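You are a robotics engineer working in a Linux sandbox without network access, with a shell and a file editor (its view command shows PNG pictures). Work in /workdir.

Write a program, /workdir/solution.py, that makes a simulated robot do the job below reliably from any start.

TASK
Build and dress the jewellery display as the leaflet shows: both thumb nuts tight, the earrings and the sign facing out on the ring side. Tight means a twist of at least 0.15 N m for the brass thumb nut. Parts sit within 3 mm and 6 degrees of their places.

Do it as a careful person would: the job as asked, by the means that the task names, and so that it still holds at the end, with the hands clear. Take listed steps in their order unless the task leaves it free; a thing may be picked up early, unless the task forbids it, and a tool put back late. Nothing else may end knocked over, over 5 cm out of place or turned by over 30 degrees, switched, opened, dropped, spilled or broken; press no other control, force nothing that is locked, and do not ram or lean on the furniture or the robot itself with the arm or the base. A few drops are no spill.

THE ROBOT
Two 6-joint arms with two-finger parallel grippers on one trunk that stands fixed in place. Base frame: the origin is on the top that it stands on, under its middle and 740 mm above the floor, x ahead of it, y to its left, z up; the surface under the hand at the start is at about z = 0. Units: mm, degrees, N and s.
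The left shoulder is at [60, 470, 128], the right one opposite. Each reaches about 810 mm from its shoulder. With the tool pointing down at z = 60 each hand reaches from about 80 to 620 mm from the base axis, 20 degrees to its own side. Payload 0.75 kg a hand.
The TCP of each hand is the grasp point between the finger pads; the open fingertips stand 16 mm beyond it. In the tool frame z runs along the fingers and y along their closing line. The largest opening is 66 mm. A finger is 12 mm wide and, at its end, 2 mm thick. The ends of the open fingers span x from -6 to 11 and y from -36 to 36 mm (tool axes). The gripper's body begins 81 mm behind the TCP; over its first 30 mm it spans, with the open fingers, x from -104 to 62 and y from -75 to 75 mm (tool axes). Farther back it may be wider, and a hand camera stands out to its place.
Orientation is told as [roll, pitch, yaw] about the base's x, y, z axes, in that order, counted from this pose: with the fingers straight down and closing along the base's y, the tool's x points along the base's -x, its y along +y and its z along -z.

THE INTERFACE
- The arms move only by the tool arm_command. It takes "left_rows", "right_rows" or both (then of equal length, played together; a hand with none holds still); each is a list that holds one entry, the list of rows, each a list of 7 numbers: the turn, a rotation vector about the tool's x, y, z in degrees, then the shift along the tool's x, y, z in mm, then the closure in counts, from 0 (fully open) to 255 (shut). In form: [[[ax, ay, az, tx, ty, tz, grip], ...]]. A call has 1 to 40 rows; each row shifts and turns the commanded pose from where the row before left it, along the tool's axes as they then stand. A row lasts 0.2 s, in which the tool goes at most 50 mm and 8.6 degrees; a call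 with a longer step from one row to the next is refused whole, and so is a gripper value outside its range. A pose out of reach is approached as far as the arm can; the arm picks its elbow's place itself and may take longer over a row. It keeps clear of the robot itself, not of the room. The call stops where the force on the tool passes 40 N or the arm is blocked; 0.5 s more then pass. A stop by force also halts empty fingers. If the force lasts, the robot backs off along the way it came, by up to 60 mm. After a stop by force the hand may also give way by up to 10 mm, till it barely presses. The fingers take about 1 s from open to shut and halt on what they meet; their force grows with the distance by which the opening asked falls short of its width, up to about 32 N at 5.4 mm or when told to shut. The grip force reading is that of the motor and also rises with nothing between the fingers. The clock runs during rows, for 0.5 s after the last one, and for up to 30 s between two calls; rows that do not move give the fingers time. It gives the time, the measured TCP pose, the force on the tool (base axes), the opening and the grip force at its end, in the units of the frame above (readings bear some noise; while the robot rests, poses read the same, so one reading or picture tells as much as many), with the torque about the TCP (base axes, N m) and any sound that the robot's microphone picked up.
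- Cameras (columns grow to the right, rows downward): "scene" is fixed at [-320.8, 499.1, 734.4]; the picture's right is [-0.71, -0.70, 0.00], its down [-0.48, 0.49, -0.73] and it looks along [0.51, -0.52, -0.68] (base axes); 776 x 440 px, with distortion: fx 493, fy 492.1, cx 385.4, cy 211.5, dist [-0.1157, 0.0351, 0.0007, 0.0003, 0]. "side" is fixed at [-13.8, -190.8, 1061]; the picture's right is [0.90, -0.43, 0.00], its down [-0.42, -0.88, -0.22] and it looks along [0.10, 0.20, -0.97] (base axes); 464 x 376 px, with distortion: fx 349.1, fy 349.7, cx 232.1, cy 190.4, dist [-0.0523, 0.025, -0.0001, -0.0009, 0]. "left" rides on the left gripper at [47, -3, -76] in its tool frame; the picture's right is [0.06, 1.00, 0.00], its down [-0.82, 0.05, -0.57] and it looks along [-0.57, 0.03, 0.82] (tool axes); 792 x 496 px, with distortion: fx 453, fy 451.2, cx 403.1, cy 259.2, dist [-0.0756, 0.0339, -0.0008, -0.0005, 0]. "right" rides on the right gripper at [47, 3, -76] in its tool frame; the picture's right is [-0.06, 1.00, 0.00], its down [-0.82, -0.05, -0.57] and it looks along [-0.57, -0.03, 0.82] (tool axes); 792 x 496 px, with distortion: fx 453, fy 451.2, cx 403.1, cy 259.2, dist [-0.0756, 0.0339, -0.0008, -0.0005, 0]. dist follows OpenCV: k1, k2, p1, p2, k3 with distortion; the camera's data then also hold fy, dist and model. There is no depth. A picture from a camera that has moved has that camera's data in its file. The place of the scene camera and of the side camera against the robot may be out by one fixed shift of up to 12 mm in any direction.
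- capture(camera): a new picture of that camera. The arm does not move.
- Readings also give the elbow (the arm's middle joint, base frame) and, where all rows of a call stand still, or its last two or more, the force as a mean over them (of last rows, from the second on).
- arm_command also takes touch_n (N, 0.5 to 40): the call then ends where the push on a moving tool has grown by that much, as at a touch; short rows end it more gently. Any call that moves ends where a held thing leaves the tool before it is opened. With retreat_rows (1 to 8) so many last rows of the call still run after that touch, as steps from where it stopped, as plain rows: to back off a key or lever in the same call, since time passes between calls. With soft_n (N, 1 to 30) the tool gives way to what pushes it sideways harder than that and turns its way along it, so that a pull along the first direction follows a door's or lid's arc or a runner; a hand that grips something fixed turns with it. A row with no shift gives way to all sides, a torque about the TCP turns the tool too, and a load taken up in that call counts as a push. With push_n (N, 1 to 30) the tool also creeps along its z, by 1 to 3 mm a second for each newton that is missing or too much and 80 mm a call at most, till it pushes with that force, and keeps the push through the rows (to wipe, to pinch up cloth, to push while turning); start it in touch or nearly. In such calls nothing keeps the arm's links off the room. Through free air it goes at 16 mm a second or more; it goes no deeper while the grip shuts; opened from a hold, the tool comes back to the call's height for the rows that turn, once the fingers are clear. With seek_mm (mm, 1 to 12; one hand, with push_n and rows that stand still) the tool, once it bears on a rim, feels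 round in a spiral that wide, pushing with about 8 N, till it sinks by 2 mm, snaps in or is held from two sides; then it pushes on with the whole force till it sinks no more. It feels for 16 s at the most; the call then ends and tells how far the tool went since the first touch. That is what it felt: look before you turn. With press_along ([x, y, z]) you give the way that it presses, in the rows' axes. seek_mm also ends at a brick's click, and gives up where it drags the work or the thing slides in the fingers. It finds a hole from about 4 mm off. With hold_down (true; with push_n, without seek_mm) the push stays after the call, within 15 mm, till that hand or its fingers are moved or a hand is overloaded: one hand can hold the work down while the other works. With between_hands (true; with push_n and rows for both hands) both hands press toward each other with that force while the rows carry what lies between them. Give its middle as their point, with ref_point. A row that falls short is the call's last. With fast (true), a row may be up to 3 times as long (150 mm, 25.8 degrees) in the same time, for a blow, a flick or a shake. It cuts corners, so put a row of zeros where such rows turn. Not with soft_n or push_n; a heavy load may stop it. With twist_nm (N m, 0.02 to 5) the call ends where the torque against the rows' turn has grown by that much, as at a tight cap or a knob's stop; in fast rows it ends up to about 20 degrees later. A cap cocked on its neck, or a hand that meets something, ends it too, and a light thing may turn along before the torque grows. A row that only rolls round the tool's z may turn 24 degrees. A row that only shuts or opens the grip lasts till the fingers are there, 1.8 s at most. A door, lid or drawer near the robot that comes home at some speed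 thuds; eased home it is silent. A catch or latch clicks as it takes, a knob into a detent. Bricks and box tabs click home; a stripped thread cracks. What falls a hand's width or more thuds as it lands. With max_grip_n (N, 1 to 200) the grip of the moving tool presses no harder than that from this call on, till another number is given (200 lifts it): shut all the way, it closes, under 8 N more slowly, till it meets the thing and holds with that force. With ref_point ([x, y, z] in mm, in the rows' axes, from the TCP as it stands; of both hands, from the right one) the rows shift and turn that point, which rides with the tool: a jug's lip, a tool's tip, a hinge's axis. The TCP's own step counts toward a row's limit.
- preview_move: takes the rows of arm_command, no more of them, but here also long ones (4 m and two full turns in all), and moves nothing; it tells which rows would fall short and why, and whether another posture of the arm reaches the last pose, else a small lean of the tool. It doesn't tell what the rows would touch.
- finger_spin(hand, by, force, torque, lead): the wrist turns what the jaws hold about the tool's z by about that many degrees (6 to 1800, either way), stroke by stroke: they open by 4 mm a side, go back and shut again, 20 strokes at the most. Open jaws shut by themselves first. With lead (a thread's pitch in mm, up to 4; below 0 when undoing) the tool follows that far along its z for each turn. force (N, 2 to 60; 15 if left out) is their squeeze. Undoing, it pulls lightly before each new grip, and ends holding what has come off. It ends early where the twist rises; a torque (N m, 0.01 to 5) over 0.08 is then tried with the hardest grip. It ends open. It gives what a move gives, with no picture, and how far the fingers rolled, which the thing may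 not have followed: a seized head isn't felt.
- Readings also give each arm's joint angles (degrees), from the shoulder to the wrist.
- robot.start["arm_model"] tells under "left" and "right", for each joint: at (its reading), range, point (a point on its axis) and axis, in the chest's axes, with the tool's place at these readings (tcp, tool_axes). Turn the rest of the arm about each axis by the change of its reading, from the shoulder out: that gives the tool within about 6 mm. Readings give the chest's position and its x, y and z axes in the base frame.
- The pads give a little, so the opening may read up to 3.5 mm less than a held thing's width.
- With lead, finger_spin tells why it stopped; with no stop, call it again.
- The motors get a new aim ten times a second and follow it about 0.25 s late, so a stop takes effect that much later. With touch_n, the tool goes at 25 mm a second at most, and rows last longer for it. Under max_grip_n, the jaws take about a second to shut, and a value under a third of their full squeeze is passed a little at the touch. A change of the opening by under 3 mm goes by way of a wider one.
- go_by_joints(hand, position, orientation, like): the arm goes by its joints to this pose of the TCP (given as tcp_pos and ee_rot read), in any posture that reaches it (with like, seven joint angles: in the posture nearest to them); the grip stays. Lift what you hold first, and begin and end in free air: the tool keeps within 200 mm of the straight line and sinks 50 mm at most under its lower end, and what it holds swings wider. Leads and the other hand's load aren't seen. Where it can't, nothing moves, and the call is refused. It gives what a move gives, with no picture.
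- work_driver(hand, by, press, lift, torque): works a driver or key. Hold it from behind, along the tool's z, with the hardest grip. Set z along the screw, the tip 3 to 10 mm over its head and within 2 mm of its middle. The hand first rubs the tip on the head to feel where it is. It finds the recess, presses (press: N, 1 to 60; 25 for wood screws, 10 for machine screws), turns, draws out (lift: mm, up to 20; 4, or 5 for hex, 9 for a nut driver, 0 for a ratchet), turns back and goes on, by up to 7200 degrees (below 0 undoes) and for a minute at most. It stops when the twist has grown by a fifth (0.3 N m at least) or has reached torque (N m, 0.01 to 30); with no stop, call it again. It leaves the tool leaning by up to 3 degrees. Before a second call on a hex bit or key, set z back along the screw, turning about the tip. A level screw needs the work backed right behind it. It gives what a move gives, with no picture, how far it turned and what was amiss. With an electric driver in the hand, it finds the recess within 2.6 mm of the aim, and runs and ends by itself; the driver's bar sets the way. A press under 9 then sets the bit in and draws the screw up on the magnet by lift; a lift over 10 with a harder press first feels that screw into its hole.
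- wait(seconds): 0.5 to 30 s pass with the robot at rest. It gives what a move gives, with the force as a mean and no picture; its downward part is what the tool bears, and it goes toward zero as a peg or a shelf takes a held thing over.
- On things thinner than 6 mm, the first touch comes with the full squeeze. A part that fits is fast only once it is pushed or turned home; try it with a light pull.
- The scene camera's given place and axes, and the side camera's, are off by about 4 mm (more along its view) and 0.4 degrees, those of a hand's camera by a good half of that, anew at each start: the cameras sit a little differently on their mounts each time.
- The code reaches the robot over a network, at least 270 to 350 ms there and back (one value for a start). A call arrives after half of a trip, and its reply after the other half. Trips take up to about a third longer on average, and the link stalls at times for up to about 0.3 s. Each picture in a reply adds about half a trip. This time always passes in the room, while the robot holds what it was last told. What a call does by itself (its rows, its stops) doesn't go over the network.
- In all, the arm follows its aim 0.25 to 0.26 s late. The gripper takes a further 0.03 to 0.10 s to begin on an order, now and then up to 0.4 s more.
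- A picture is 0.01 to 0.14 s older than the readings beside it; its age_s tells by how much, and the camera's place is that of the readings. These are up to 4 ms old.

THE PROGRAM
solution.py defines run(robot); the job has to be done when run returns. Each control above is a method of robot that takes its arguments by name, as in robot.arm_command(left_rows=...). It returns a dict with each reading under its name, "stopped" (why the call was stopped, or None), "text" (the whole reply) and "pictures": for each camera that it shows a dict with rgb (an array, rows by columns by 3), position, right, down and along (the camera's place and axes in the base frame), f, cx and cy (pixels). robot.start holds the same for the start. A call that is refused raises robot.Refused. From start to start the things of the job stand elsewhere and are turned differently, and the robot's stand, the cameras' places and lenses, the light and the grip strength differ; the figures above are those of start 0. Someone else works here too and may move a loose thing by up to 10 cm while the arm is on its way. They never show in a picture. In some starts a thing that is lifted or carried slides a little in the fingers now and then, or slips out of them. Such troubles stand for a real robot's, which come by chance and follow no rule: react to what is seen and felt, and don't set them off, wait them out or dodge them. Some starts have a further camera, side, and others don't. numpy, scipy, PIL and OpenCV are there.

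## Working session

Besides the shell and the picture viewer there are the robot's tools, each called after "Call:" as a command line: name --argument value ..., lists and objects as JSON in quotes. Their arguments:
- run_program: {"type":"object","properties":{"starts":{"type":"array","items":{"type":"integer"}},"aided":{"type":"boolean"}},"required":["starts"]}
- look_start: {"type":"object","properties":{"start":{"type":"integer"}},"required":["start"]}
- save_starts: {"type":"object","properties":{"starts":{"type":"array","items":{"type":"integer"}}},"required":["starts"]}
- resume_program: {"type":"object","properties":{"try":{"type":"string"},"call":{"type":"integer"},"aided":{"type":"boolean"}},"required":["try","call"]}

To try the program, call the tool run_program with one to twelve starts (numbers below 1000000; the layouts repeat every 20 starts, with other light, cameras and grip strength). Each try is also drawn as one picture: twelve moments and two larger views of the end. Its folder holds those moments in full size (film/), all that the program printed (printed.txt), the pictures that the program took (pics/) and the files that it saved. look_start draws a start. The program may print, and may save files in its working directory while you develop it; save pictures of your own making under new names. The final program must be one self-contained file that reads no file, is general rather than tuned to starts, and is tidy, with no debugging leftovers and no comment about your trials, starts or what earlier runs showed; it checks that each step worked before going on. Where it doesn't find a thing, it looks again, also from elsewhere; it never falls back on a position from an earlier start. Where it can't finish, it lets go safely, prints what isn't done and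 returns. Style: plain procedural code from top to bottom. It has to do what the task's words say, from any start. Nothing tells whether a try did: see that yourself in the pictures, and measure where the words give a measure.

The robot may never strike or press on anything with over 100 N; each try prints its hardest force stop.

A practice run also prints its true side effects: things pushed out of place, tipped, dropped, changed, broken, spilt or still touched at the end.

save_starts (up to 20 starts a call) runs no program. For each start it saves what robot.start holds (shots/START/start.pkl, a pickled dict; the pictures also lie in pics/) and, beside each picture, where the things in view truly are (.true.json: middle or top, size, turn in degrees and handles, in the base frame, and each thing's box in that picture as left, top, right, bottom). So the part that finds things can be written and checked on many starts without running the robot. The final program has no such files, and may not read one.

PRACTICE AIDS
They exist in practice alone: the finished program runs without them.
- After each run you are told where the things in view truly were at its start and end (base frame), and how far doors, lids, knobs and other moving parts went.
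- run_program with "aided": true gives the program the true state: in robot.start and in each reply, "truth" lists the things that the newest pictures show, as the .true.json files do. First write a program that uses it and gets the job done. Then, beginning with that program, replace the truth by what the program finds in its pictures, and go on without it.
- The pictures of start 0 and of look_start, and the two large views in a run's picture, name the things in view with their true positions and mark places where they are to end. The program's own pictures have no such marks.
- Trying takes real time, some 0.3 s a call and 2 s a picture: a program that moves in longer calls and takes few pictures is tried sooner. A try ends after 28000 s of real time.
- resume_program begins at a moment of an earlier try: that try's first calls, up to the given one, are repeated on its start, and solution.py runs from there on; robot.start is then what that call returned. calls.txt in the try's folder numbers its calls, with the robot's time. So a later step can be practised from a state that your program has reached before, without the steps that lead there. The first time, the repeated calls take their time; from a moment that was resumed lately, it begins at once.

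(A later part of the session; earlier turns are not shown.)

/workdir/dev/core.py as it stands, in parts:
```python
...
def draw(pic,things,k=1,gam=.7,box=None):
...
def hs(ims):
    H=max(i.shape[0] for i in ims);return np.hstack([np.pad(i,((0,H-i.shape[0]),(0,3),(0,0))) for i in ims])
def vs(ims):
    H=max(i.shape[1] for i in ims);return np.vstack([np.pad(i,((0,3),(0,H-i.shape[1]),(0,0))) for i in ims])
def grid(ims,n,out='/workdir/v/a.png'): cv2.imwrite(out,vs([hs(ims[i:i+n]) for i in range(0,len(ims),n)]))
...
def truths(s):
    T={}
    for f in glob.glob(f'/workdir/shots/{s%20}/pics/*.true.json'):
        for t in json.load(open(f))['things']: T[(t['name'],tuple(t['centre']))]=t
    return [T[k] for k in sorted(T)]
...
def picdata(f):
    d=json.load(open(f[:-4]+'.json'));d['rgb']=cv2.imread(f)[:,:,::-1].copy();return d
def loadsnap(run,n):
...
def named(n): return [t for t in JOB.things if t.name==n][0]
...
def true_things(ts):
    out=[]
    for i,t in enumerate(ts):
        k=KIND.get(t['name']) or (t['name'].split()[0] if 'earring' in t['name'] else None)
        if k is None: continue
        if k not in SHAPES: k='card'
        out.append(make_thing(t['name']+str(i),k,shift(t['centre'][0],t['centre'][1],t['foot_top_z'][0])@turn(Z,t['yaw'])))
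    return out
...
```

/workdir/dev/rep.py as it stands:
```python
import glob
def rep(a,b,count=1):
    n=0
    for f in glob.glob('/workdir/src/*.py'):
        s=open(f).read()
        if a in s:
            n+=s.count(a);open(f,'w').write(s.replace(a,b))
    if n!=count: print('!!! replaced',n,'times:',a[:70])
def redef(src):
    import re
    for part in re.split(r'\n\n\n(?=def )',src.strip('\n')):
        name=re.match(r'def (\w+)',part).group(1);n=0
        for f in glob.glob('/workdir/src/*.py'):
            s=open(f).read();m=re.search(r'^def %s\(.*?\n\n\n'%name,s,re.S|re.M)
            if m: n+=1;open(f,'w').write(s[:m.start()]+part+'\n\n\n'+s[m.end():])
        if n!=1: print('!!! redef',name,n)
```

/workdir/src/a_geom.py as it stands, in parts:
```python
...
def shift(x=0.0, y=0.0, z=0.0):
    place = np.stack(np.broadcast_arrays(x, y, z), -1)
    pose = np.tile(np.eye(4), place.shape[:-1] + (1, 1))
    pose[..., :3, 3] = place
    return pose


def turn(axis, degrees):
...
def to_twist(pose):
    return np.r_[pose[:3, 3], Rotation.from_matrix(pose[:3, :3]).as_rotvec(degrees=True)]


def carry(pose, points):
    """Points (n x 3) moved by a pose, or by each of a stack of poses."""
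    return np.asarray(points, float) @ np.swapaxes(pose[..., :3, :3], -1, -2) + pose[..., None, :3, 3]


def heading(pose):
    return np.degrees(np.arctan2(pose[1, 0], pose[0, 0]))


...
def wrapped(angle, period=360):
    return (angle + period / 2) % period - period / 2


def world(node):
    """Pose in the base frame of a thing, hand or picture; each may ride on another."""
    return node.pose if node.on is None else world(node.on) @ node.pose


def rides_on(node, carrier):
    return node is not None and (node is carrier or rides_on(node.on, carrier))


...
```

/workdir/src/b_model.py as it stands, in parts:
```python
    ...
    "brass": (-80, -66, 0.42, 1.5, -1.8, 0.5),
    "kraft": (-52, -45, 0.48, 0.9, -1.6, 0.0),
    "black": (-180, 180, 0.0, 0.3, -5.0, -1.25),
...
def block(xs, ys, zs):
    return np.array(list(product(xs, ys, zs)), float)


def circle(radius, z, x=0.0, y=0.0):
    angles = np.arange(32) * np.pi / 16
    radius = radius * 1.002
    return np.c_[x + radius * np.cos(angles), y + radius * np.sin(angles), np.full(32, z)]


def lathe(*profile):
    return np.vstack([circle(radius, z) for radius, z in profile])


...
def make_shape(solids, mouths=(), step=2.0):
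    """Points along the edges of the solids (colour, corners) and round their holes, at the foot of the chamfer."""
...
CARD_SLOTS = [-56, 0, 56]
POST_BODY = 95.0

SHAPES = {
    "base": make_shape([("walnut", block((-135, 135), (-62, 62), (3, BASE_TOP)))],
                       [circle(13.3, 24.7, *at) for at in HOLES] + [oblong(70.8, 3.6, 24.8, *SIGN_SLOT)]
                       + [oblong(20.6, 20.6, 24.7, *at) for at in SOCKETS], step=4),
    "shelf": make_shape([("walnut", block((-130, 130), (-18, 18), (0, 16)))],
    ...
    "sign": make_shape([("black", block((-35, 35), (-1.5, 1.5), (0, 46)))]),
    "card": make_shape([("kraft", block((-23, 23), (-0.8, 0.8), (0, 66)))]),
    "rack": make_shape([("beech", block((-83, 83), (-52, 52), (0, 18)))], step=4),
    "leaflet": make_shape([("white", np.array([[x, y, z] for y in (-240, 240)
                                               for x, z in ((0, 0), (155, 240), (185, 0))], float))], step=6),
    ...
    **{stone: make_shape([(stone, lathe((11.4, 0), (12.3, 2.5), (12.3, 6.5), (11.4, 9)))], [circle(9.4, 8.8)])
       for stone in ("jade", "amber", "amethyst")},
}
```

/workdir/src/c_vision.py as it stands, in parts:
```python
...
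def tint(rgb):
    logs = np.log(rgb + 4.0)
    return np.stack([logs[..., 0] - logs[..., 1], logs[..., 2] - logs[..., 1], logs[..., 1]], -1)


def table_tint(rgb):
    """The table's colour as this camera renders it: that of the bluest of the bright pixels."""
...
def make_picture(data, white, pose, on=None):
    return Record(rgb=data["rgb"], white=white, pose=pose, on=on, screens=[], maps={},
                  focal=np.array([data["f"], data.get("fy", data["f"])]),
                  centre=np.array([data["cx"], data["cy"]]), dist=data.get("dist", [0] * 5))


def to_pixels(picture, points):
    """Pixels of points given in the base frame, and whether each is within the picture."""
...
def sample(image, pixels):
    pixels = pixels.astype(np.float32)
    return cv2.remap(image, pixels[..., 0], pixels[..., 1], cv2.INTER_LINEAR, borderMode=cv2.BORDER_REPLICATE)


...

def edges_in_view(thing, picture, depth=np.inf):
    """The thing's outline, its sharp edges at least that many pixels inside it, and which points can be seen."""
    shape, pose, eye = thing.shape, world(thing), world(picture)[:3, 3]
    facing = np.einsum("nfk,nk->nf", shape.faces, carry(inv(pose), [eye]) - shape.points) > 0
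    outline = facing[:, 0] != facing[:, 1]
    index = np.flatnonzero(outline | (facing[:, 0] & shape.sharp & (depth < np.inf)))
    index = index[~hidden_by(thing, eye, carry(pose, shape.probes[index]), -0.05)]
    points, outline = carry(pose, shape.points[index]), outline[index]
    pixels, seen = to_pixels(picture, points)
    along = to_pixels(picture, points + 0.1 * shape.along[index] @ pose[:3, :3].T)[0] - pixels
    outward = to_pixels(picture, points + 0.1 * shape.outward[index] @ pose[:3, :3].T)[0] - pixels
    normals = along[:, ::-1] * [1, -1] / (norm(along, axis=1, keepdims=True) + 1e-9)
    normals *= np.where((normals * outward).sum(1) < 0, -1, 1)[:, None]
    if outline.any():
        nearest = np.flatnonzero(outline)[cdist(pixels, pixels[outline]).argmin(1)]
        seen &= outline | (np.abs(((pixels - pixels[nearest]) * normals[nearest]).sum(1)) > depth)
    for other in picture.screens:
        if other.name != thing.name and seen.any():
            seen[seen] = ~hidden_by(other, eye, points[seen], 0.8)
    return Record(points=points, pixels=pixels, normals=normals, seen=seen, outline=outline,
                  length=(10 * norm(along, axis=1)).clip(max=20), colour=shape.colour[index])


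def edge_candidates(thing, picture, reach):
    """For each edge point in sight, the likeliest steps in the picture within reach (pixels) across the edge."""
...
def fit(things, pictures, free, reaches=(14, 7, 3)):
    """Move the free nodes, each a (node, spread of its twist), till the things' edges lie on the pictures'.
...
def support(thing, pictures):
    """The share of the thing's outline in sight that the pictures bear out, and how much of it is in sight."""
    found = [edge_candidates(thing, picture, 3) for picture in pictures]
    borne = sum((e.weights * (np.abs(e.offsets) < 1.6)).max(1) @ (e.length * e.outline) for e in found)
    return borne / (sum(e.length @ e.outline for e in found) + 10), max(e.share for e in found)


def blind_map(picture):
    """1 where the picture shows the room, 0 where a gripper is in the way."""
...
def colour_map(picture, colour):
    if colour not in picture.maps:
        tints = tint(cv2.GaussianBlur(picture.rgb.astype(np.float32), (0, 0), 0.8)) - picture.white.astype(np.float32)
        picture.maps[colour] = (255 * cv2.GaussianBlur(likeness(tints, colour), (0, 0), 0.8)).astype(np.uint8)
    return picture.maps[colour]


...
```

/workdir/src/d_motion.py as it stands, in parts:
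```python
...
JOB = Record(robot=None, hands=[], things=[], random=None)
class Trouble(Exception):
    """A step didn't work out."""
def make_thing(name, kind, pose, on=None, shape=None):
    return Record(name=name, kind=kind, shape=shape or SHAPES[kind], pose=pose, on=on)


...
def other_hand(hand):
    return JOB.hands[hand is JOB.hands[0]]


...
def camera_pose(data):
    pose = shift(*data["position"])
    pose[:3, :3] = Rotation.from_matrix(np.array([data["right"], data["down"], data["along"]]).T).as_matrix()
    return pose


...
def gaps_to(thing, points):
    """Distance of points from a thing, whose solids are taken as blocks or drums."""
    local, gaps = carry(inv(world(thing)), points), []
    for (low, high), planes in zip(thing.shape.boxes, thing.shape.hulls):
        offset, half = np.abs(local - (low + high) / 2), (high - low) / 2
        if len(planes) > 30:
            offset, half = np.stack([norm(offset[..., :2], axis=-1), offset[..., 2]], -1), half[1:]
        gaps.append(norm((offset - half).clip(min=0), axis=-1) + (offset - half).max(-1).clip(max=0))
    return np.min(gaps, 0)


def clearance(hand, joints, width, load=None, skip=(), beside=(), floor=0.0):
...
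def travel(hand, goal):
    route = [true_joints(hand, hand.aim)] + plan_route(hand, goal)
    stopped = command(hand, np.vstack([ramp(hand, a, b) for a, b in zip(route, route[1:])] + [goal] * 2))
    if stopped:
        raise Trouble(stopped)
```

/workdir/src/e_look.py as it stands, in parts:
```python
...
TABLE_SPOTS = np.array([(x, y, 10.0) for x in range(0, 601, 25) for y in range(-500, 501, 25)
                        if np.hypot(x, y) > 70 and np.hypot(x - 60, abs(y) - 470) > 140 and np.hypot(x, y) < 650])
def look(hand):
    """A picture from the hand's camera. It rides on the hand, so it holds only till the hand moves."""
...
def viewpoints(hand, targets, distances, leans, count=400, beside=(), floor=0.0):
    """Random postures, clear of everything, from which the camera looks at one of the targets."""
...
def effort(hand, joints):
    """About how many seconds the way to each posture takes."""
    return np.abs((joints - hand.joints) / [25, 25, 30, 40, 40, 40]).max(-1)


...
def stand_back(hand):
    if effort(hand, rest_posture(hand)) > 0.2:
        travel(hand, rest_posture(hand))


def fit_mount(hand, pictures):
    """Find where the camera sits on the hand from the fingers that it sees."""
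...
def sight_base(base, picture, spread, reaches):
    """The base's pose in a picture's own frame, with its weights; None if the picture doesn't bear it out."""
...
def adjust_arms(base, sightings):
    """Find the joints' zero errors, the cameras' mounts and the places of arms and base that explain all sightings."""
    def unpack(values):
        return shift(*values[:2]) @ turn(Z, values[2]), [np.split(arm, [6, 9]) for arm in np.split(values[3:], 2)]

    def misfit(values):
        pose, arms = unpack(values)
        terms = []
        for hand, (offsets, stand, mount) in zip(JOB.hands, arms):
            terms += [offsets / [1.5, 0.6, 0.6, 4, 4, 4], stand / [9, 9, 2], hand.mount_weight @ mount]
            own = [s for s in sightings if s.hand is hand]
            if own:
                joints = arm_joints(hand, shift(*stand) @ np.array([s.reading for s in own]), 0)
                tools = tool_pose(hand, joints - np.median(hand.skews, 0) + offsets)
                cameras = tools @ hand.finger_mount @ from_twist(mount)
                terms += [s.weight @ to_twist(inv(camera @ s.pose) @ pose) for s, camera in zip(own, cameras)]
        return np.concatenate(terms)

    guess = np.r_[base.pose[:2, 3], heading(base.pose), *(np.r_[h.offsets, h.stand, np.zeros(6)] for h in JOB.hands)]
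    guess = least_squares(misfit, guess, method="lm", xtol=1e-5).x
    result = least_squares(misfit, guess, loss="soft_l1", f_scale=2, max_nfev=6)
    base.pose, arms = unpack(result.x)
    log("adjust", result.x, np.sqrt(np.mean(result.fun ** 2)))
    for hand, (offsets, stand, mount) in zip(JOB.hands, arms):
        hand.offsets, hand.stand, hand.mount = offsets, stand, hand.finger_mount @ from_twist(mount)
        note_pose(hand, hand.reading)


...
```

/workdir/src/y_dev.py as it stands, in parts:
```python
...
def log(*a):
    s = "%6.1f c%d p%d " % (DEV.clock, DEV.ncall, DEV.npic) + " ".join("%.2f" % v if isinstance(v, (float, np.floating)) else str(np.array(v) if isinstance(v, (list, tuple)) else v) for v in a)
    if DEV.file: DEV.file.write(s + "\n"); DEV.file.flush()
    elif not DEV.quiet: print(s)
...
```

View /workdir/v/a.png

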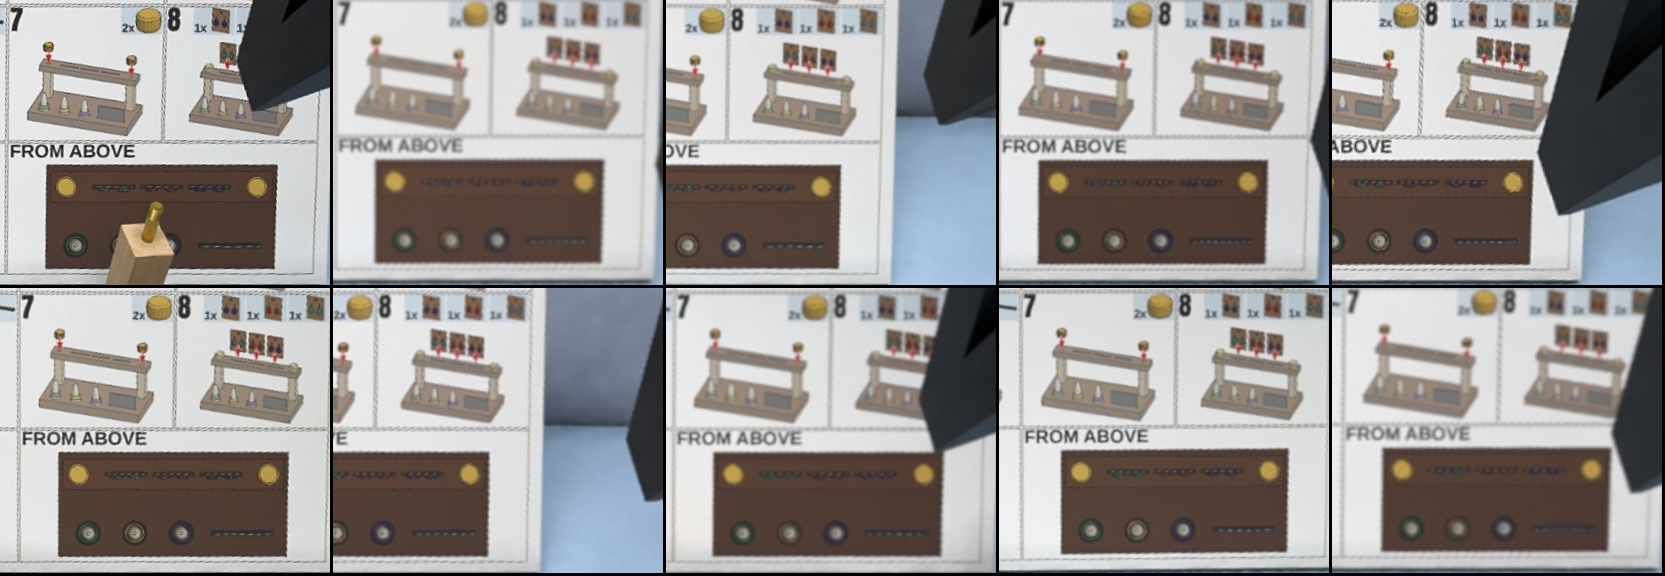

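```bash
cd /workdir/dev && cat > /tmp/p.py <<'EOF'
import sys; sys.path.insert(0,'/workdir/dev')
from rep import *
redef('''def sight_base(base, picture, reaches):
    """The base's pose in a picture's own frame, with its weights; None if the picture doesn't bear it out."""
    seen = make_thing(base.name, base.kind, base.pose)
    covariance = fit([seen], [picture], [(seen, [10, 10, 10, 2, 2, 2])], reaches)
    borne, share = support(seen, [picture])
    log("sight", picture.hand.name, borne, share, to_twist(inv(base.pose) @ seen.pose))
    if borne < 0.75 or share < 0.35:
        return None
    noise = np.diag([0.25, 0.25, 0.25, 0.05, 0.05, 0.05]) ** 2
    return Record(hand=picture.hand, reading=picture.reading, pose=inv(world(picture)) @ seen.pose,
                  weight=inv(np.linalg.cholesky(2 * covariance + noise)))


def spot_base(picture):
    """Search one picture for the base, whichever way round it lies."""
    base = make_thing("base", "base", None)
    middles = [shift(x, y) for x in (260, 460) for y in (-100, 100)]
    sweep(base, [picture], [at @ turn(Z, angle) for at in middles for angle in range(-180, 0, 10)], 100, 10)
    sweep(base, [picture], [base.pose @ turn(Z, angle) for angle in range(-8, 9, 2)], 16, 4)
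    ways = [make_thing(base.name, base.kind, base.pose @ turn(Z, angle)) for angle in (0, 180)]
    scores = []
    for way in ways:
        fit([way], [picture], [(way, [8, 8, 20, 4, 4, 2])], (36, 24, 12, 5, 3))
        edges = edge_candidates(way, picture, 3)
        scores.append(((edges.weights * (np.abs(edges.offsets) < 1.6)).max(1) - 0.15).sum())
    log("spot", scores, to_twist(base.pose))
    return ways[np.argmax(scores)]


def calibrate(base):
    """Look at the base from many postures of each arm and learn from that where the hands truly are."""
    for hand in JOB.hands:
        fit_mount(hand, [Record(rgb=hand.lens["rgb"])])
    sightings = []
    for hand in JOB.hands:
        stand_back(other_hand(hand))
        beside, pictures, done = [other_hand(hand).joints], [], []
        while len(done) < 8 and len(pictures) < 16:
            if done:
                postures = viewpoints(hand, [base.pose[:3, 3] + [0, 0, 20]], (250, 330), (5, 45), 1500, beside, 125)
                novelty = cdist(postures * [1, 2, 1, 2, 2, 0.7], np.array(done) * [1, 2, 1, 2, 2, 0.7]).min(1)
                travel(hand, postures[np.argmax(novelty - 6 * effort(hand, postures))])
            else:
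                target = base.pose[:3, 3] + JOB.random.normal(0, [50, 50, 0]) * bool(pictures)
                postures = viewpoints(hand, [target], (380, 430), (15, 35), 1500, beside, 150)
                travel(hand, postures[np.argmin(effort(hand, postures))])
            pictures.append(look(hand))
            sighting = done and sight_base(base, pictures[-1], (45, 20, 8, 3))
            if not sighting:
                guess = spot_base(pictures[-1])
                if sightings and abs(wrapped(heading(guess.pose) - heading(base.pose))) > 90:
                    guess.pose = guess.pose @ turn(Z, 180)
                sighting = sight_base(guess, pictures[-1], (3, 3))
                if sighting and not sightings:
                    base.pose = guess.pose
            if sighting:
                sightings.append(sighting)
                done.append(hand.joints)
                adjust_arms(base, sightings)
        if len(done) < 5:
            raise Trouble("the %s camera doesn't find the base" % hand.name)
        fit_mount(hand, pictures)
        adjust_arms(base, sightings)


def contrast_scores(thing, pictures, shifts, band):
    """For each shift of the thing, how much more of its colour lies just inside its outline than just outside."""
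    gained, sighted = np.zeros(len(shifts)), np.zeros(len(shifts))
    corners = carry(world(thing), thing.shape.points[::len(thing.shape.points) // 12]) + shifts[::11, None]
    for picture in pictures:
        if not to_pixels(picture, corners)[1].any():
            continue
        view = edges_in_view(thing, picture, screened=False)
        lengths = np.cumsum(view.length)
        if not view.outline.any():
            continue
        chosen = np.searchsorted(lengths, (np.arange(40) + 0.5) / 40 * lengths[-1])
        pixels, seen = to_pixels(picture, view.points[chosen] + shifts[:, None])
        seen = seen * sample(blind_map(picture), pixels)
        step = view.normals[chosen] * band * picture.focal[0] / norm(view.points.mean(0) - world(picture)[:3, 3])
        for colour in set(view.colour[chosen]):
            own, image = view.colour[chosen] == colour, colour_map(picture, colour)
            inside, outside = (sample(image, pixels[:, own] + k * step[own]) / 255 for k in (-1, 1.3))
            gained += ((inside - outside) * seen[:, own]).sum(1) / 40
        sighted += seen.mean(1)
    return gained / (sighted + 0.2)


def sweep(thing, pictures, poses, span, step, avoid=()):
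    """Put the thing where its colours match best, within the span of one of the poses; give that match."""
    line = np.arange(-(span // step), span // step + 1) * step
    shifts = np.array(list(product(line, line, [0])), float)
    results = []
    for thing.pose in poses:
        scores = contrast_scores(thing, pictures, shifts, max(1.6, 0.6 * step))
        middles = (carry(thing.pose, [thing.shape.middle]) + shifts) * [1, 1, 0.2]
        for other in avoid:
            if norm(world(other)[:2, 3] - thing.pose[:2, 3]) < 2 * (span + other.shape.radius):
                scores[gaps_to(other, middles) < 6] = -1
        results.append((scores.max(), shift(*shifts[scores.argmax()]) @ thing.pose))
    score, thing.pose = max(results, key=lambda result: result[0])
    return score''')
rep('def edges_in_view(thing, picture, depth=np.inf):','def edges_in_view(thing, picture, depth=np.inf, screened=True):')
rep('    for other in picture.screens:\n        if other.name','    for other in picture.screens if screened else ():\n        if other.name')
rep('loss="soft_l1", f_scale=2, max_nfev=6','loss="cauchy", f_scale=3, max_nfev=10')
EOF
python /tmp/p.py; python - <<'EOF'
from core import *
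# rack and cards close-ups, with true cards drawn
ims=[]
for s in (0,2,5,8):
    P,L=loadsnap(f'010_start{s}',1);T=true_things(truths(s));B=[t for t in T if t.kind=='base'][0]
    M=named('base').pose@inv(B.pose)
    C=[t for t in T if t.kind in('card','sign')]
    for t in C: t.pose=M@t.pose
    c=np.mean([t.pose[:3,3] for t in C],0)+[0,0,25]
    def sc(p):
        px,ok=to_pixels(p,np.array([t.pose[:3,3]+[0,0,40] for t in C]));return (ok*sample(blind_map(p),px[None])[0]).sum()-norm(world(p)[:3,3]-c)/1000
    for p in sorted(P,key=sc)[-2:]:
        u,v=to_pixels(p,[c])[0][0].astype(int);u=np.clip(u,140,652);v=np.clip(v,130,366)
        ims.append(draw(p,[],1.4,.6,(u-140,v-130,u+140,v+130)))
grid(ims,4)
EOF
```

```text
(no output)
```

View /workdir/v/a.png

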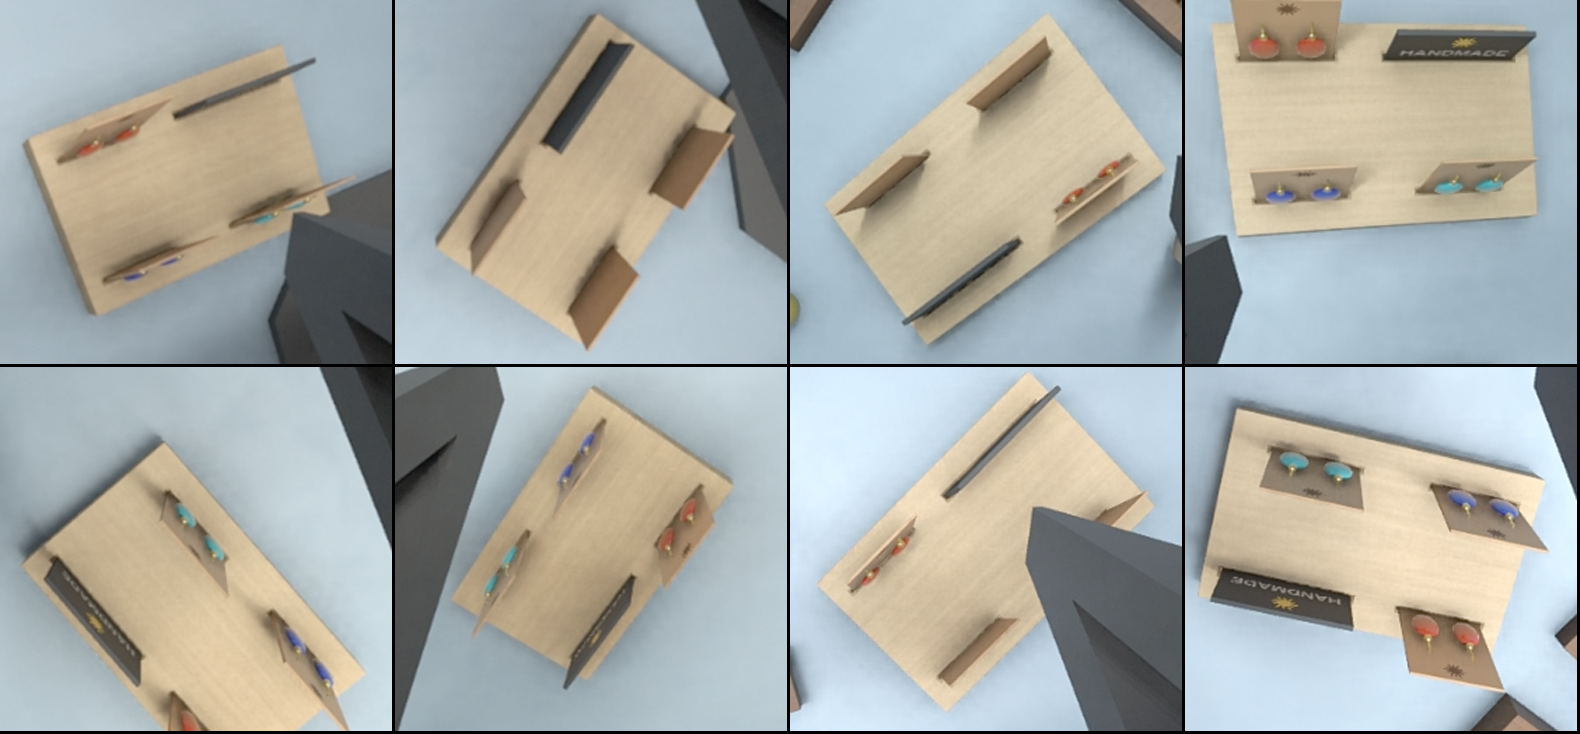

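```bash
cd /workdir/dev && cat >> core.py <<'EOF'
def truth_here(s):
    T=true_things(truths(s));B=[t for t in T if t.kind=='base'][0];M=named('base').pose@inv(B.pose)
    for t in T: t.pose=M@t.pose
    return T
def rectify(p,pose,xs,zs,k=5,axes=(0,2),off=0):
    u,v=np.meshgrid(np.arange(xs[0],xs[1],1/k),np.arange(zs[1],zs[0],-1/k));P=np.full(u.shape+(3,),float(off));P[...,axes[0]]=u;P[...,axes[1]]=v
    im=sample(p.rgb,to_pixels(p,carry(pose,P))[0])[:,:,::-1];im=(255*(im/255)**.6).astype(np.uint8).copy()
    for x in range(-(-xs[0]//10)*10,xs[1],10):
        for z in range(-(-zs[0]//10)*10,zs[1],10): cv2.circle(im,(int((x-xs[0])*k),int((zs[1]-z)*k)),1,(0,0,255) if x and z else (0,255,0),-1)
    return im
EOF
python - <<'EOF'
from core import *
ims=[];ims2=[]
for s in range(9):
    P,L=loadsnap(f'010_start{s}',1);T=truth_here(s)
    C=[t for t in T if t.kind in('card','sign')]
    for p in P: p.screens=[t for t in p.screens if t.kind=='gripper']+C
    c=np.mean([t.pose[:3,3] for t in C],0)
    rack=make_thing('rack','rack',shift(c[0],c[1])@turn(Z,heading(C[0].pose)));fit([rack],P,[(rack,[3,3,.1,.1,.1,1])]);o=''
    for t in C:
        if t.kind=='card': t.pose=t.pose@shift(z=33)@turn(X,6)@shift(0,2,-33)
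        fit([t],P,[(t,[2,2,.3,3,.3,1])],(7,3));o+=' %s %s %.2f'%(t.name[:4],to_twist(inv(rack.pose)@t.pose)[[0,1,3]].round(1),support(t,P)[0])
        for p in P:
            e=carry(inv(t.pose),[world(p)[:3,3]])[0]-[0,0,30]
            if -e[1]/norm(e)>.6 and norm(e)<400 and support(t,[p])[1]>.6: ims.append(rectify(p,t.pose,(-40,40),(-5,70),3,off=-2))
    print(s,'%.2f'%support(rack,P)[0],o)
    p=max(P,key=lambda p:np.prod(support(rack,[p])))
    if s<3: ims2.append(rectify(p,rack.pose,(-95,95),(-65,65),2.5,(0,1),18))
cv2.imwrite('../v/a.png',vs([hs(ims[:6]),hs(ims2)]))
EOF
```

```text
0 0.89  carn [-48.2  37.1   0.3] 0.24 lapi [-48.4 -34.    5.4] 0.28 smal [36.9 35.  -0.7] 0.60 turq [ 38.1 -33.9  -1. ] 0.25
1 0.89  carn [-50.3  35.1   0. ] 0.25 lapi [-47.  -32.    8.1] 0.21 smal [37.3 34.8 -0.2] 0.78 turq [ 35.4 -33.5   6.7] 0.21
2 0.83  carn [-48.6  46.6   6.7] 0.34 lapi [-47.6 -30.4   3.6] 0.29 smal [37.4 36.2  1.2] 0.53 turq [ 38.7 -26.7   2.7] 0.29
3 0.77  carn [-48.8  37.4   5.6] 0.20 lapi [-44.9 -30.6   1.7] 0.19 smal [37.4 35.9  1. ] 0.69 turq [ 37.2 -29.6   2.7] 0.19
4 0.94  carn [-47.7  37.8  -1.6] 0.42 lapi [-49.4 -34.2   5.6] 0.30 smal [37.  34.4 -1.1] 0.61 turq [ 37.6 -29.1   0.7] 0.34
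5 0.81  carn [-47.3  38.4  -0.8] 0.32 lapi [-47.5 -29.5   5.2] 0.25 smal [37.1 33.1 -1.9] 0.61 turq [ 39.1 -24.5   4.9] 0.34
6 0.88  carn [-47.5  39.2  -0.4] 0.34 lapi [-48.9 -32.3   3. ] 0.27 smal [37.3 35.2  0.2] 0.72 turq [ 37.1 -30.7   3.4] 0.29
7 0.82  carn [-47.   39.6  -0.3] 0.37 lapi [-47.6 -31.1  -0.6] 0.37 smal [37.6 35.8  0.7] 0.53 turq [ 38.2 -30.8   3.4] 0.28
8 0.85  carn [-48.1  38.5   1.9] 0.22 lapi [-47.4 -28.8   4.9] 0.25 smal [37.6 35.  -0.4] 0.42 turq [ 37.1 -34.2   0.5] 0.25Traceback (most recent call last):
  File "<stdin>", line 18, in <module>
  File "/workdir/dev/core.py", line 16, in hs
    H=max(i.shape[0] for i in ims);return np.hstack([np.pad(i,((0,H-i.shape[0]),(0,3),(0,0))) for i in ims])
ValueError: max() iterable argument is empty
```

View /workdir/v/a.png

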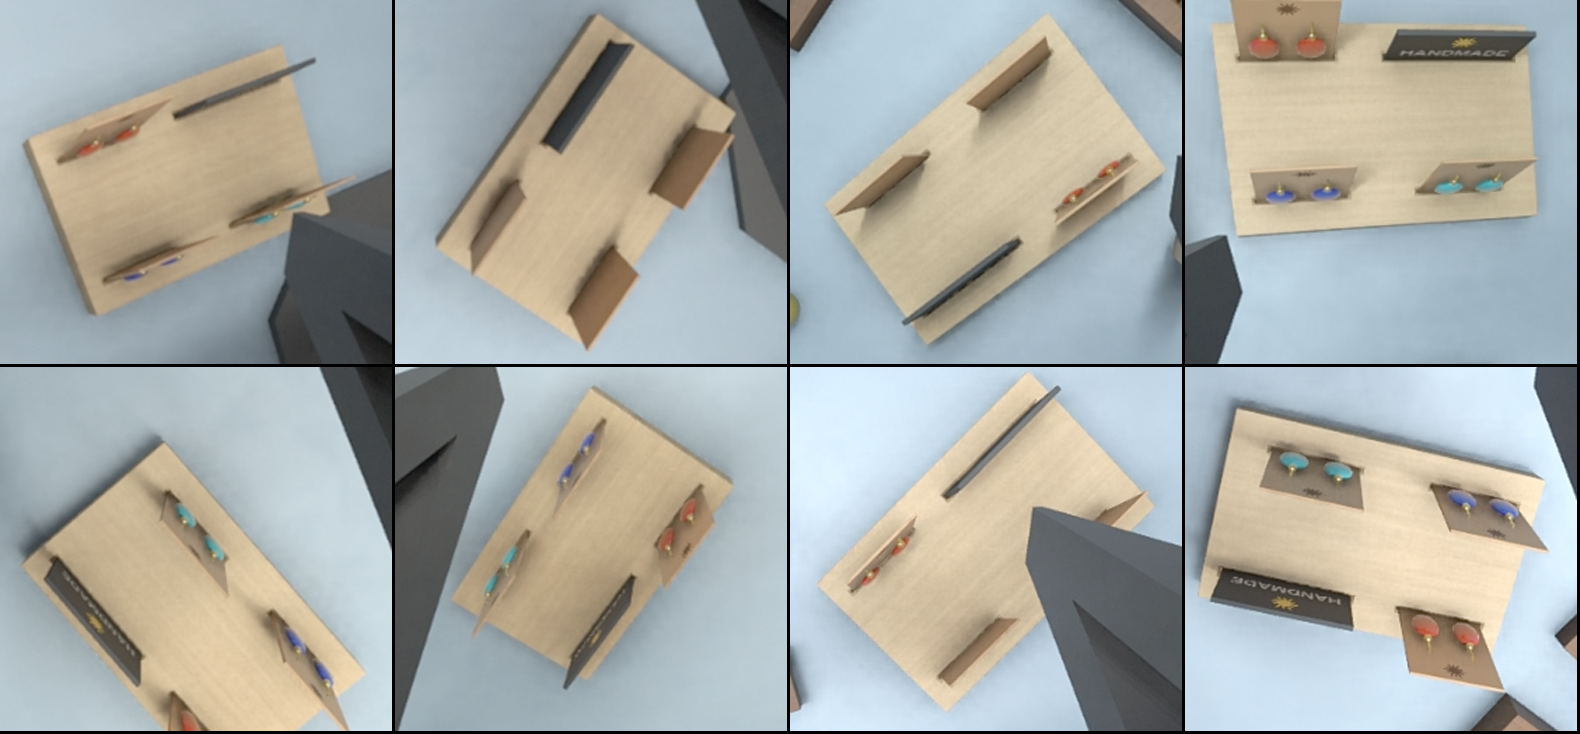

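```bash
cd /workdir/dev && cat > r1.py <<'EOF'
from core import *
ims=[];ims2=[];ims3=[];cols={'f':[],'b':[],'rack':[]}
for s in range(9):
    P,L=loadsnap(f'010_start{s}',1);T=truth_here(s)
    C=[t for t in T if t.kind in('card','sign')]
    c=np.mean([t.pose[:3,3] for t in C],0)
    rack=make_thing('rack','rack',shift(c[0],c[1])@turn(Z,heading(C[0].pose))@shift(5))
    for p in P: p.screens=[t for t in p.screens if t.kind=='gripper']+C+[rack]
    fit([rack],P,[(rack,[3,3,.1,.1,.1,1])]);o=''
    for t,(x,y) in zip(C,((-47.5,35),(-47.5,-35),(37.5,35),(37.5,-35))):
        t.pose=rack.pose@shift(x,y,13)@turn(X,6*(t.kind=='card'))@shift(z=-5)
        o+=' %.2f'%support(t,P)[0]
        for p in P:
            e=carry(inv(t.pose),[world(p)[:3,3]])[0]-[0,0,30]
            if support(t,[p])[1]>.55 and t.kind=='card' and abs(e[1])/norm(e)>.25:
                px=to_pixels(p,carry(t.pose,[[-15,0,58],[15,0,58],[0,0,40]]))[0];v=np.median(tint(sample(p.rgb,px[None])[0])-p.white,0)
                cols['f' if e[1]<0 else 'b'].append([np.degrees(np.arctan2(v[1],v[0])),np.hypot(*v[:2]),v[2]])
                if -e[1]/norm(e)>.4: ims.append((e[1]/norm(e)**1.5,rectify(p,t.pose,(-40,40),(-5,75),3,off=-1)))
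    print(s,'%.2f'%support(rack,P)[0],o)
    p=max(P,key=lambda p:np.prod(support(rack,[p])))
    px=to_pixels(p,carry(rack.pose,[[-5,0,18],[0,0,18],[75,0,18]]))[0];v=np.median(tint(sample(p.rgb,px[None])[0])-p.white,0)
    cols['rack'].append([np.degrees(np.arctan2(v[1],v[0])),np.hypot(*v[:2]),v[2]])
    if s<3:
        ims2.append(rectify(p,rack.pose,(-95,95),(-65,65),2.5,(0,1),18))
        u,v=to_pixels(p,[c])[0][0].astype(int);u=np.clip(u,140,652);v=np.clip(v,130,366)
        ims3.append(draw(p,C+[rack],1.7,.6,(u-140,v-130,u+140,v+130)))
ims.sort(key=lambda a:a[0])
for k,v in cols.items(): print(k,len(v),np.percentile(v,[5,50,95],axis=0).T.ravel())
cv2.imwrite('../v/a.png',vs([hs([i for _,i in ims[:6]]),hs(ims2),hs(ims3)]))
EOF
python r1.py
```

```text
0 0.89  0.10 0.08 0.86 0.16
1 0.87  0.13 0.21 0.86 0.18
2 0.81  0.18 0.14 0.70 0.19
3 0.75  0.15 0.07 0.86 0.09
4 0.92  0.14 0.29 0.88 0.19
5 0.79  0.11 0.11 0.68 0.11
6 0.87  0.10 0.09 0.88 0.13
7 0.81  0.13 0.10 0.62 0.12
8 0.84  0.08 0.17 0.49 0.20
f 3 [-46.43 -46.2  -45.29   0.61   0.62   0.65  -0.7   -0.66  -0.65]
b 23 [-148.95  -49.58   -0.46    0.      0.02    0.52   -0.54   -0.2     0.2 ]
rack 9 [-52.97 -51.58 -50.59   0.48   0.51   0.52  -0.47  -0.21  -0.07]Traceback (most recent call last):
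  File "/workdir/dev/r1.py", line 29, in <module>
    cv2.imwrite('../v/a.png',vs([hs([i for _,i in ims[:6]]),hs(ims2),hs(ims3)]))
                                 ~~^^^^^^^^^^^^^^^^^^^^^^^^
  File "/workdir/dev/core.py", line 16, in hs
    H=max(i.shape[0] for i in ims);return np.hstack([np.pad(i,((0,H-i.shape[0]),(0,3),(0,0))) for i in ims])
ValueError: max() iterable argument is empty
```

View /workdir/v/a.png

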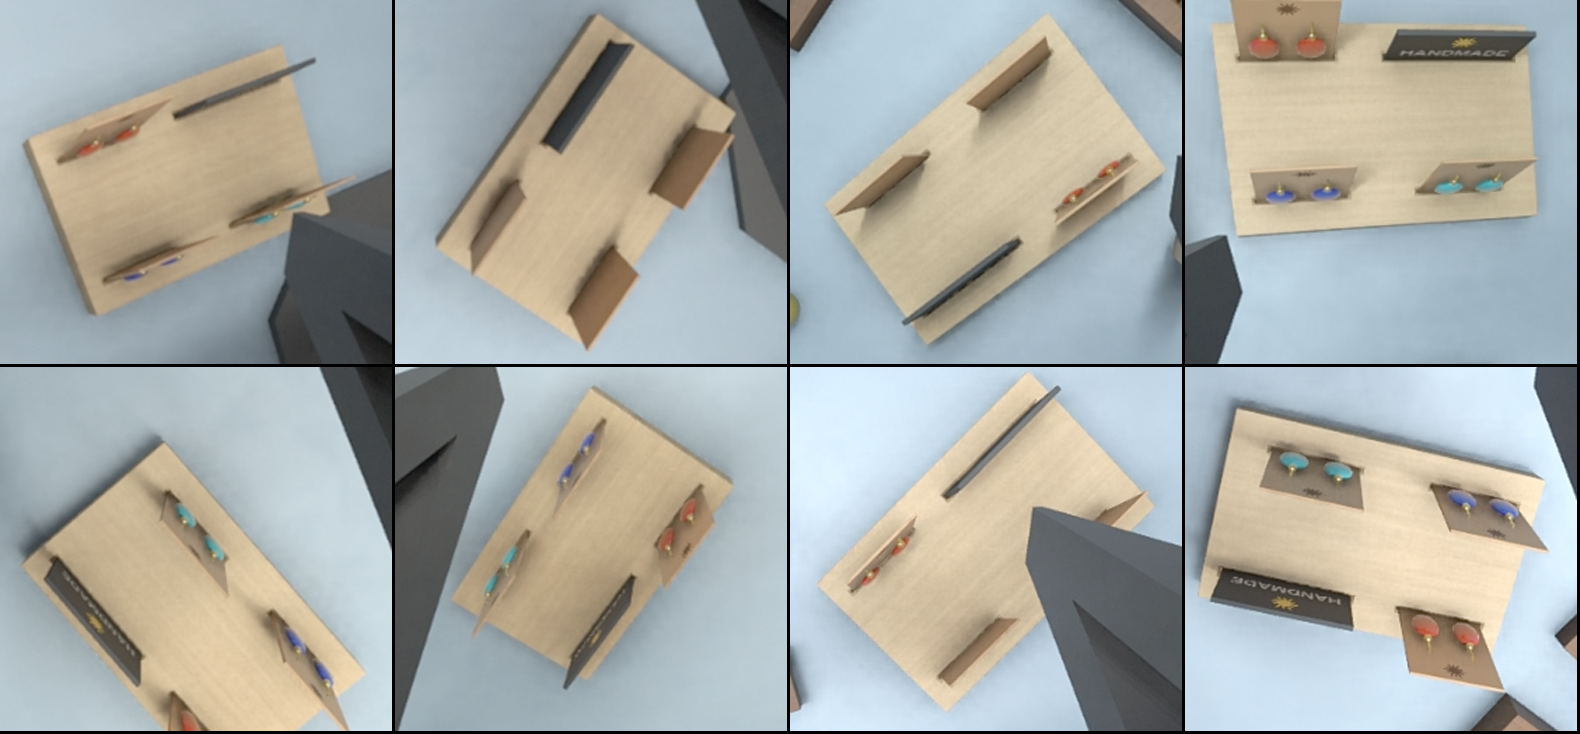

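```bash
cd /workdir/dev && rm -f ../v/a.png; sed -i "s/turn(X,6\*(t.kind/turn(X,-6*(t.kind/" r1.py && python r1.py
```

```text
0 0.89  0.31 0.42 0.86 0.47
1 0.90  0.34 0.35 0.86 0.56
2 0.83  0.46 0.29 0.70 0.39
3 0.81  0.59 0.32 0.86 0.28
4 0.94  0.52 0.37 0.88 0.47
5 0.81  0.44 0.32 0.68 0.35
6 0.89  0.43 0.27 0.88 0.36
7 0.83  0.59 0.33 0.62 0.35
8 0.85  0.55 0.42 0.49 0.47
f 14 [-48.25 -46.08 -44.33   0.48   0.57   0.67  -0.87  -0.62  -0.53]
b 9 [-48.33 -45.87 -44.92   0.53   0.74   0.76  -1.08  -0.92  -0.67]
rack 9 [-52.97 -51.58 -50.53   0.47   0.5    0.52  -0.41  -0.21  -0.02]
```

View /workdir/v/a.png

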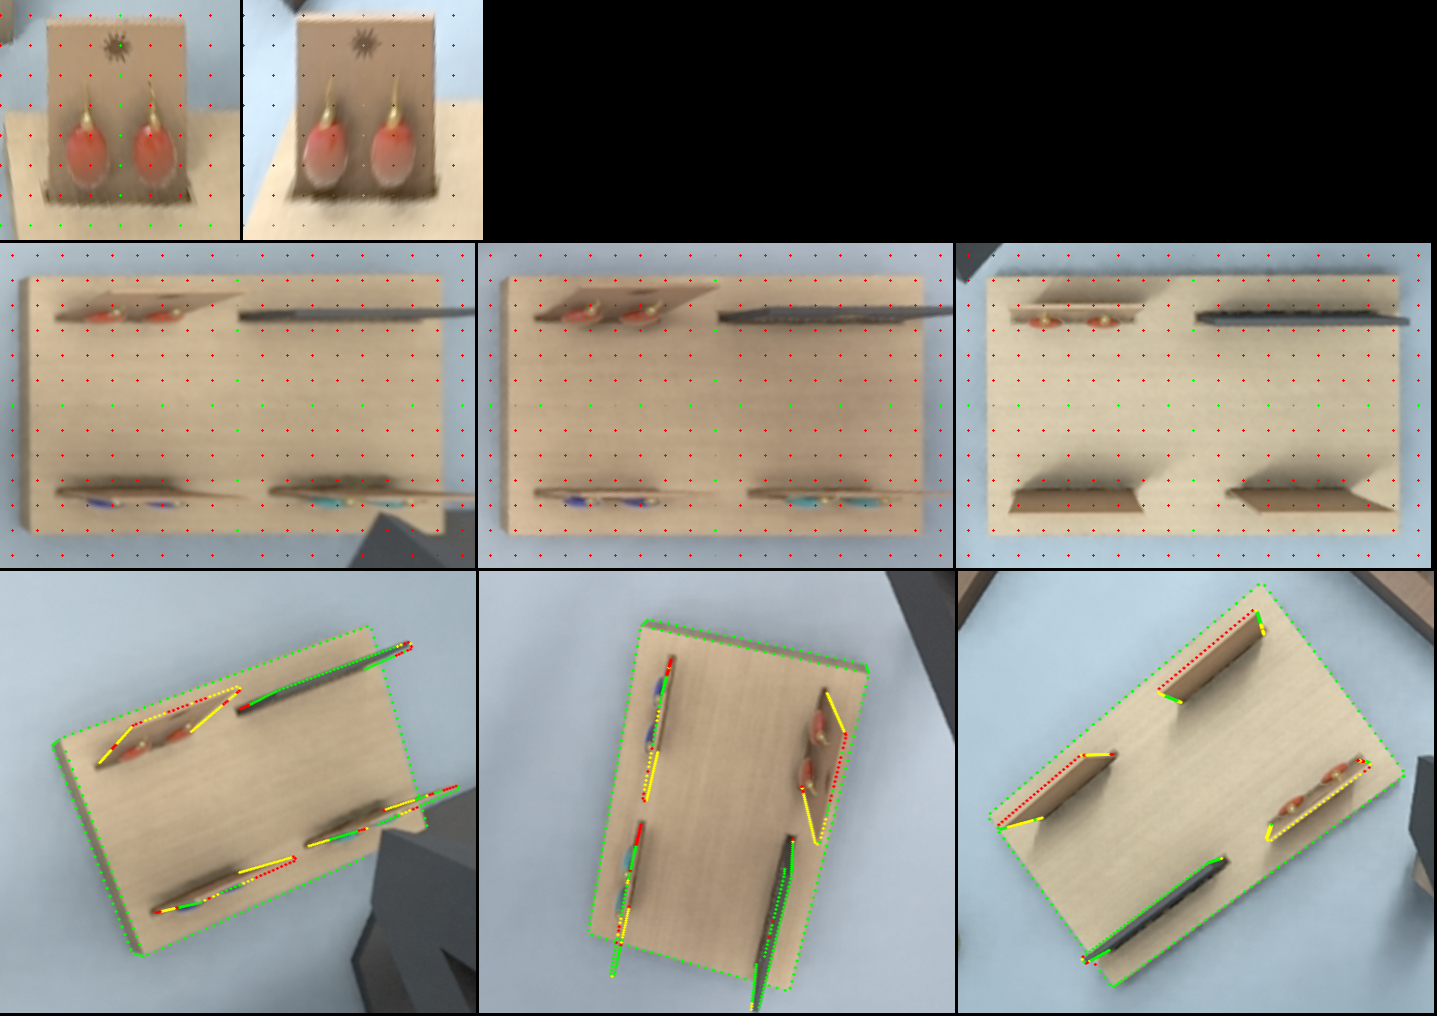

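```bash
cd /workdir/dev && cat > /tmp/p.py <<'EOF'
import sys; sys.path.insert(0,'/workdir/dev')
from rep import *
rep('"kraft": (-52, -45, 0.48, 0.9, -1.6, 0.0)','"kraft": (-48, -43, 0.48, 0.9, -1.6, -0.4)')
rep('''    "card": make_shape([("kraft", block((-23, 23), (-0.8, 0.8), (0, 66)))]),
''','')
rep('block((-83, 83), (-52, 52)','block((-82, 82), (-52, 52)')
rep('for y in (-240, 240)','for y in (-210, 210)')
rep('''       for stone in ("jade", "amber", "amethyst")},
''','''       for stone in RINGS},
    **{stone: make_shape([("kraft", block((-23, 23), (-0.8, 0.8), (0, 66)))]
                         + [(stone, EAR_DROP + [x, -3, 29]) for x in (-11, 11)]) for stone in CARDS},
''')
rep('''POST_BODY = 95.0
''','''POST_BODY = 95.0
RINGS = ["jade", "amber", "amethyst"]           # from left to right, as the leaflet shows them
CARDS = ["turquoise", "carnelian", "lapis"]
RACK_SLOTS = [(37, 35), (37, -35), (-48, 35), (-48, -35)]       # the first is the sign's
EAR_DROP = lathe((2, -10), (5.5, -7), (7.2, -2), (7.2, 2), (5.5, 7), (2, 10))[::4] * [1, 0.3, 1]
''')
rep('''            offset, half = np.stack([norm(offset[..., :2], axis=-1), offset[..., 2]], -1), half[1:]
        gaps.append(norm((offset - half).clip(min=0), axis=-1) + (offset - half).max(-1).clip(max=0))
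''','''            offset, half = np.stack([norm(offset[..., :2], axis=-1), offset[..., 2]], -1), half[1:]
        gaps.append(norm((offset - half).clip(min=0), axis=-1) + (offset - half).max(-1).clip(max=0))
        if len(planes) == 5:
            gaps[-1] = np.maximum(gaps[-1], (local @ planes[:, :3].T + planes[:, 3]).max(-1))
''')
rep('if len(planes) > 30:','if len(planes) > 30 and np.isclose(half[0], half[1]):')
rep('taken as blocks or drums','taken as blocks, wedges or drums')
EOF
python /tmp/p.py; cat > ../src/f_find.py <<'EOF'
# ---------------------------------------------------------------------------
# Finding the parts
# ---------------------------------------------------------------------------

ON_TABLE = [4, 4, 0.3, 0.1, 0.1, 4]       # how unsure the twist of a thing that stands on the table is


def resting_poses(kind):
    """The ways in which a kind of thing may stand on the table, and the step in which to search for it."""
    if kind in ("shelf", "rack"):
        return [turn(Z, angle) for angle in range(0, 180, 6 if kind == "shelf" else 10)], 10
    return [turn(Z, angle) for angle in ((0, 30, 60) if kind == "post" else (0,))], 4 if kind in ("post", "cone") else 3


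def search(thing, pictures, spots):
    """Put the thing where it is most likely near the spots, away from the other things; give its match."""
    poses, step = resting_poses(thing.kind)
    span = 12 * step
    tiles = np.unique(np.round(spots[:, :2] / (2 * span)), axis=0) * 2 * span
    others = [other for other in JOB.things if not rides_on(other, thing)]
    sweep(thing, pictures, [shift(*tile) @ pose for tile in tiles for pose in poses], span, step, others)
    fit([thing], pictures, [(thing, ON_TABLE)])
    return contrast_scores(thing, pictures, np.zeros((1, 3)), 1.6)[0]


EOF
cat > d1.py <<'EOF'
from core import *
for s in map(int,sys.argv[1:]):
    P,L=loadsnap(f'010_start{s}',1);T=truth_here(s);t0=time.time()
    d=picdata(f'/workdir/runs/010_start{s}/pics/000_scene.png');sc=make_picture(d,table_tint(d['rgb']),camera_pose(d));sc.screens=JOB.hands[0].body
    lf=named('leaflet');a=sweep(lf,[sc],[shift(530,-40)],150,8);b=lf.pose[:2,3]
    fit([lf],P+[L],[(lf,[10,10,.1,.1,.1,1])],(24,10,3));print(s,'leaflet %.2f'%a,b,to_twist(lf.pose)[[0,1,5]],'%.2f'%support(lf,P)[0])
    o=''
    for i,k in enumerate(['rack','shelf','post','post','cone','cone','cone','nut','nut']+RINGS):
        t=make_thing(k+str(i),k,np.eye(4));sc=search(t,P,TABLE_SPOTS);JOB.things.append(t)
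        for p in P: p.screens.append(t)
        e=min([norm(u.pose[:2,3]-t.pose[:2,3]) for u in T if u.kind==k] or [-1])
        o+='%s %.2f %.2f e%.1f | '%(k[:4],sc,support(t,P)[0],e)
    print(o,'%.0fs'%(time.time()-t0));o='   next: '
    for i,k in enumerate(['rack','shelf','post','cone','nut']+RINGS):
        t=make_thing(k+'x',k,np.eye(4));sc=search(t,P,TABLE_SPOTS);o+='%s %.2f %.2f | '%(k[:4],sc,support(t,P)[0])
    print(o,flush=True)
EOF
export OMP_NUM_THREADS=1; (python d1.py 0 1 2 3 > /tmp/a.txt 2>&1 & python d1.py 4 5 6 7 8 > /tmp/b.txt 2>&1; wait; cat /tmp/a.txt /tmp/b.txt)
```

```text
Still running in the background as job /tmp/bash_jobs.1000/ab0771bf388d (pid 3011).
```

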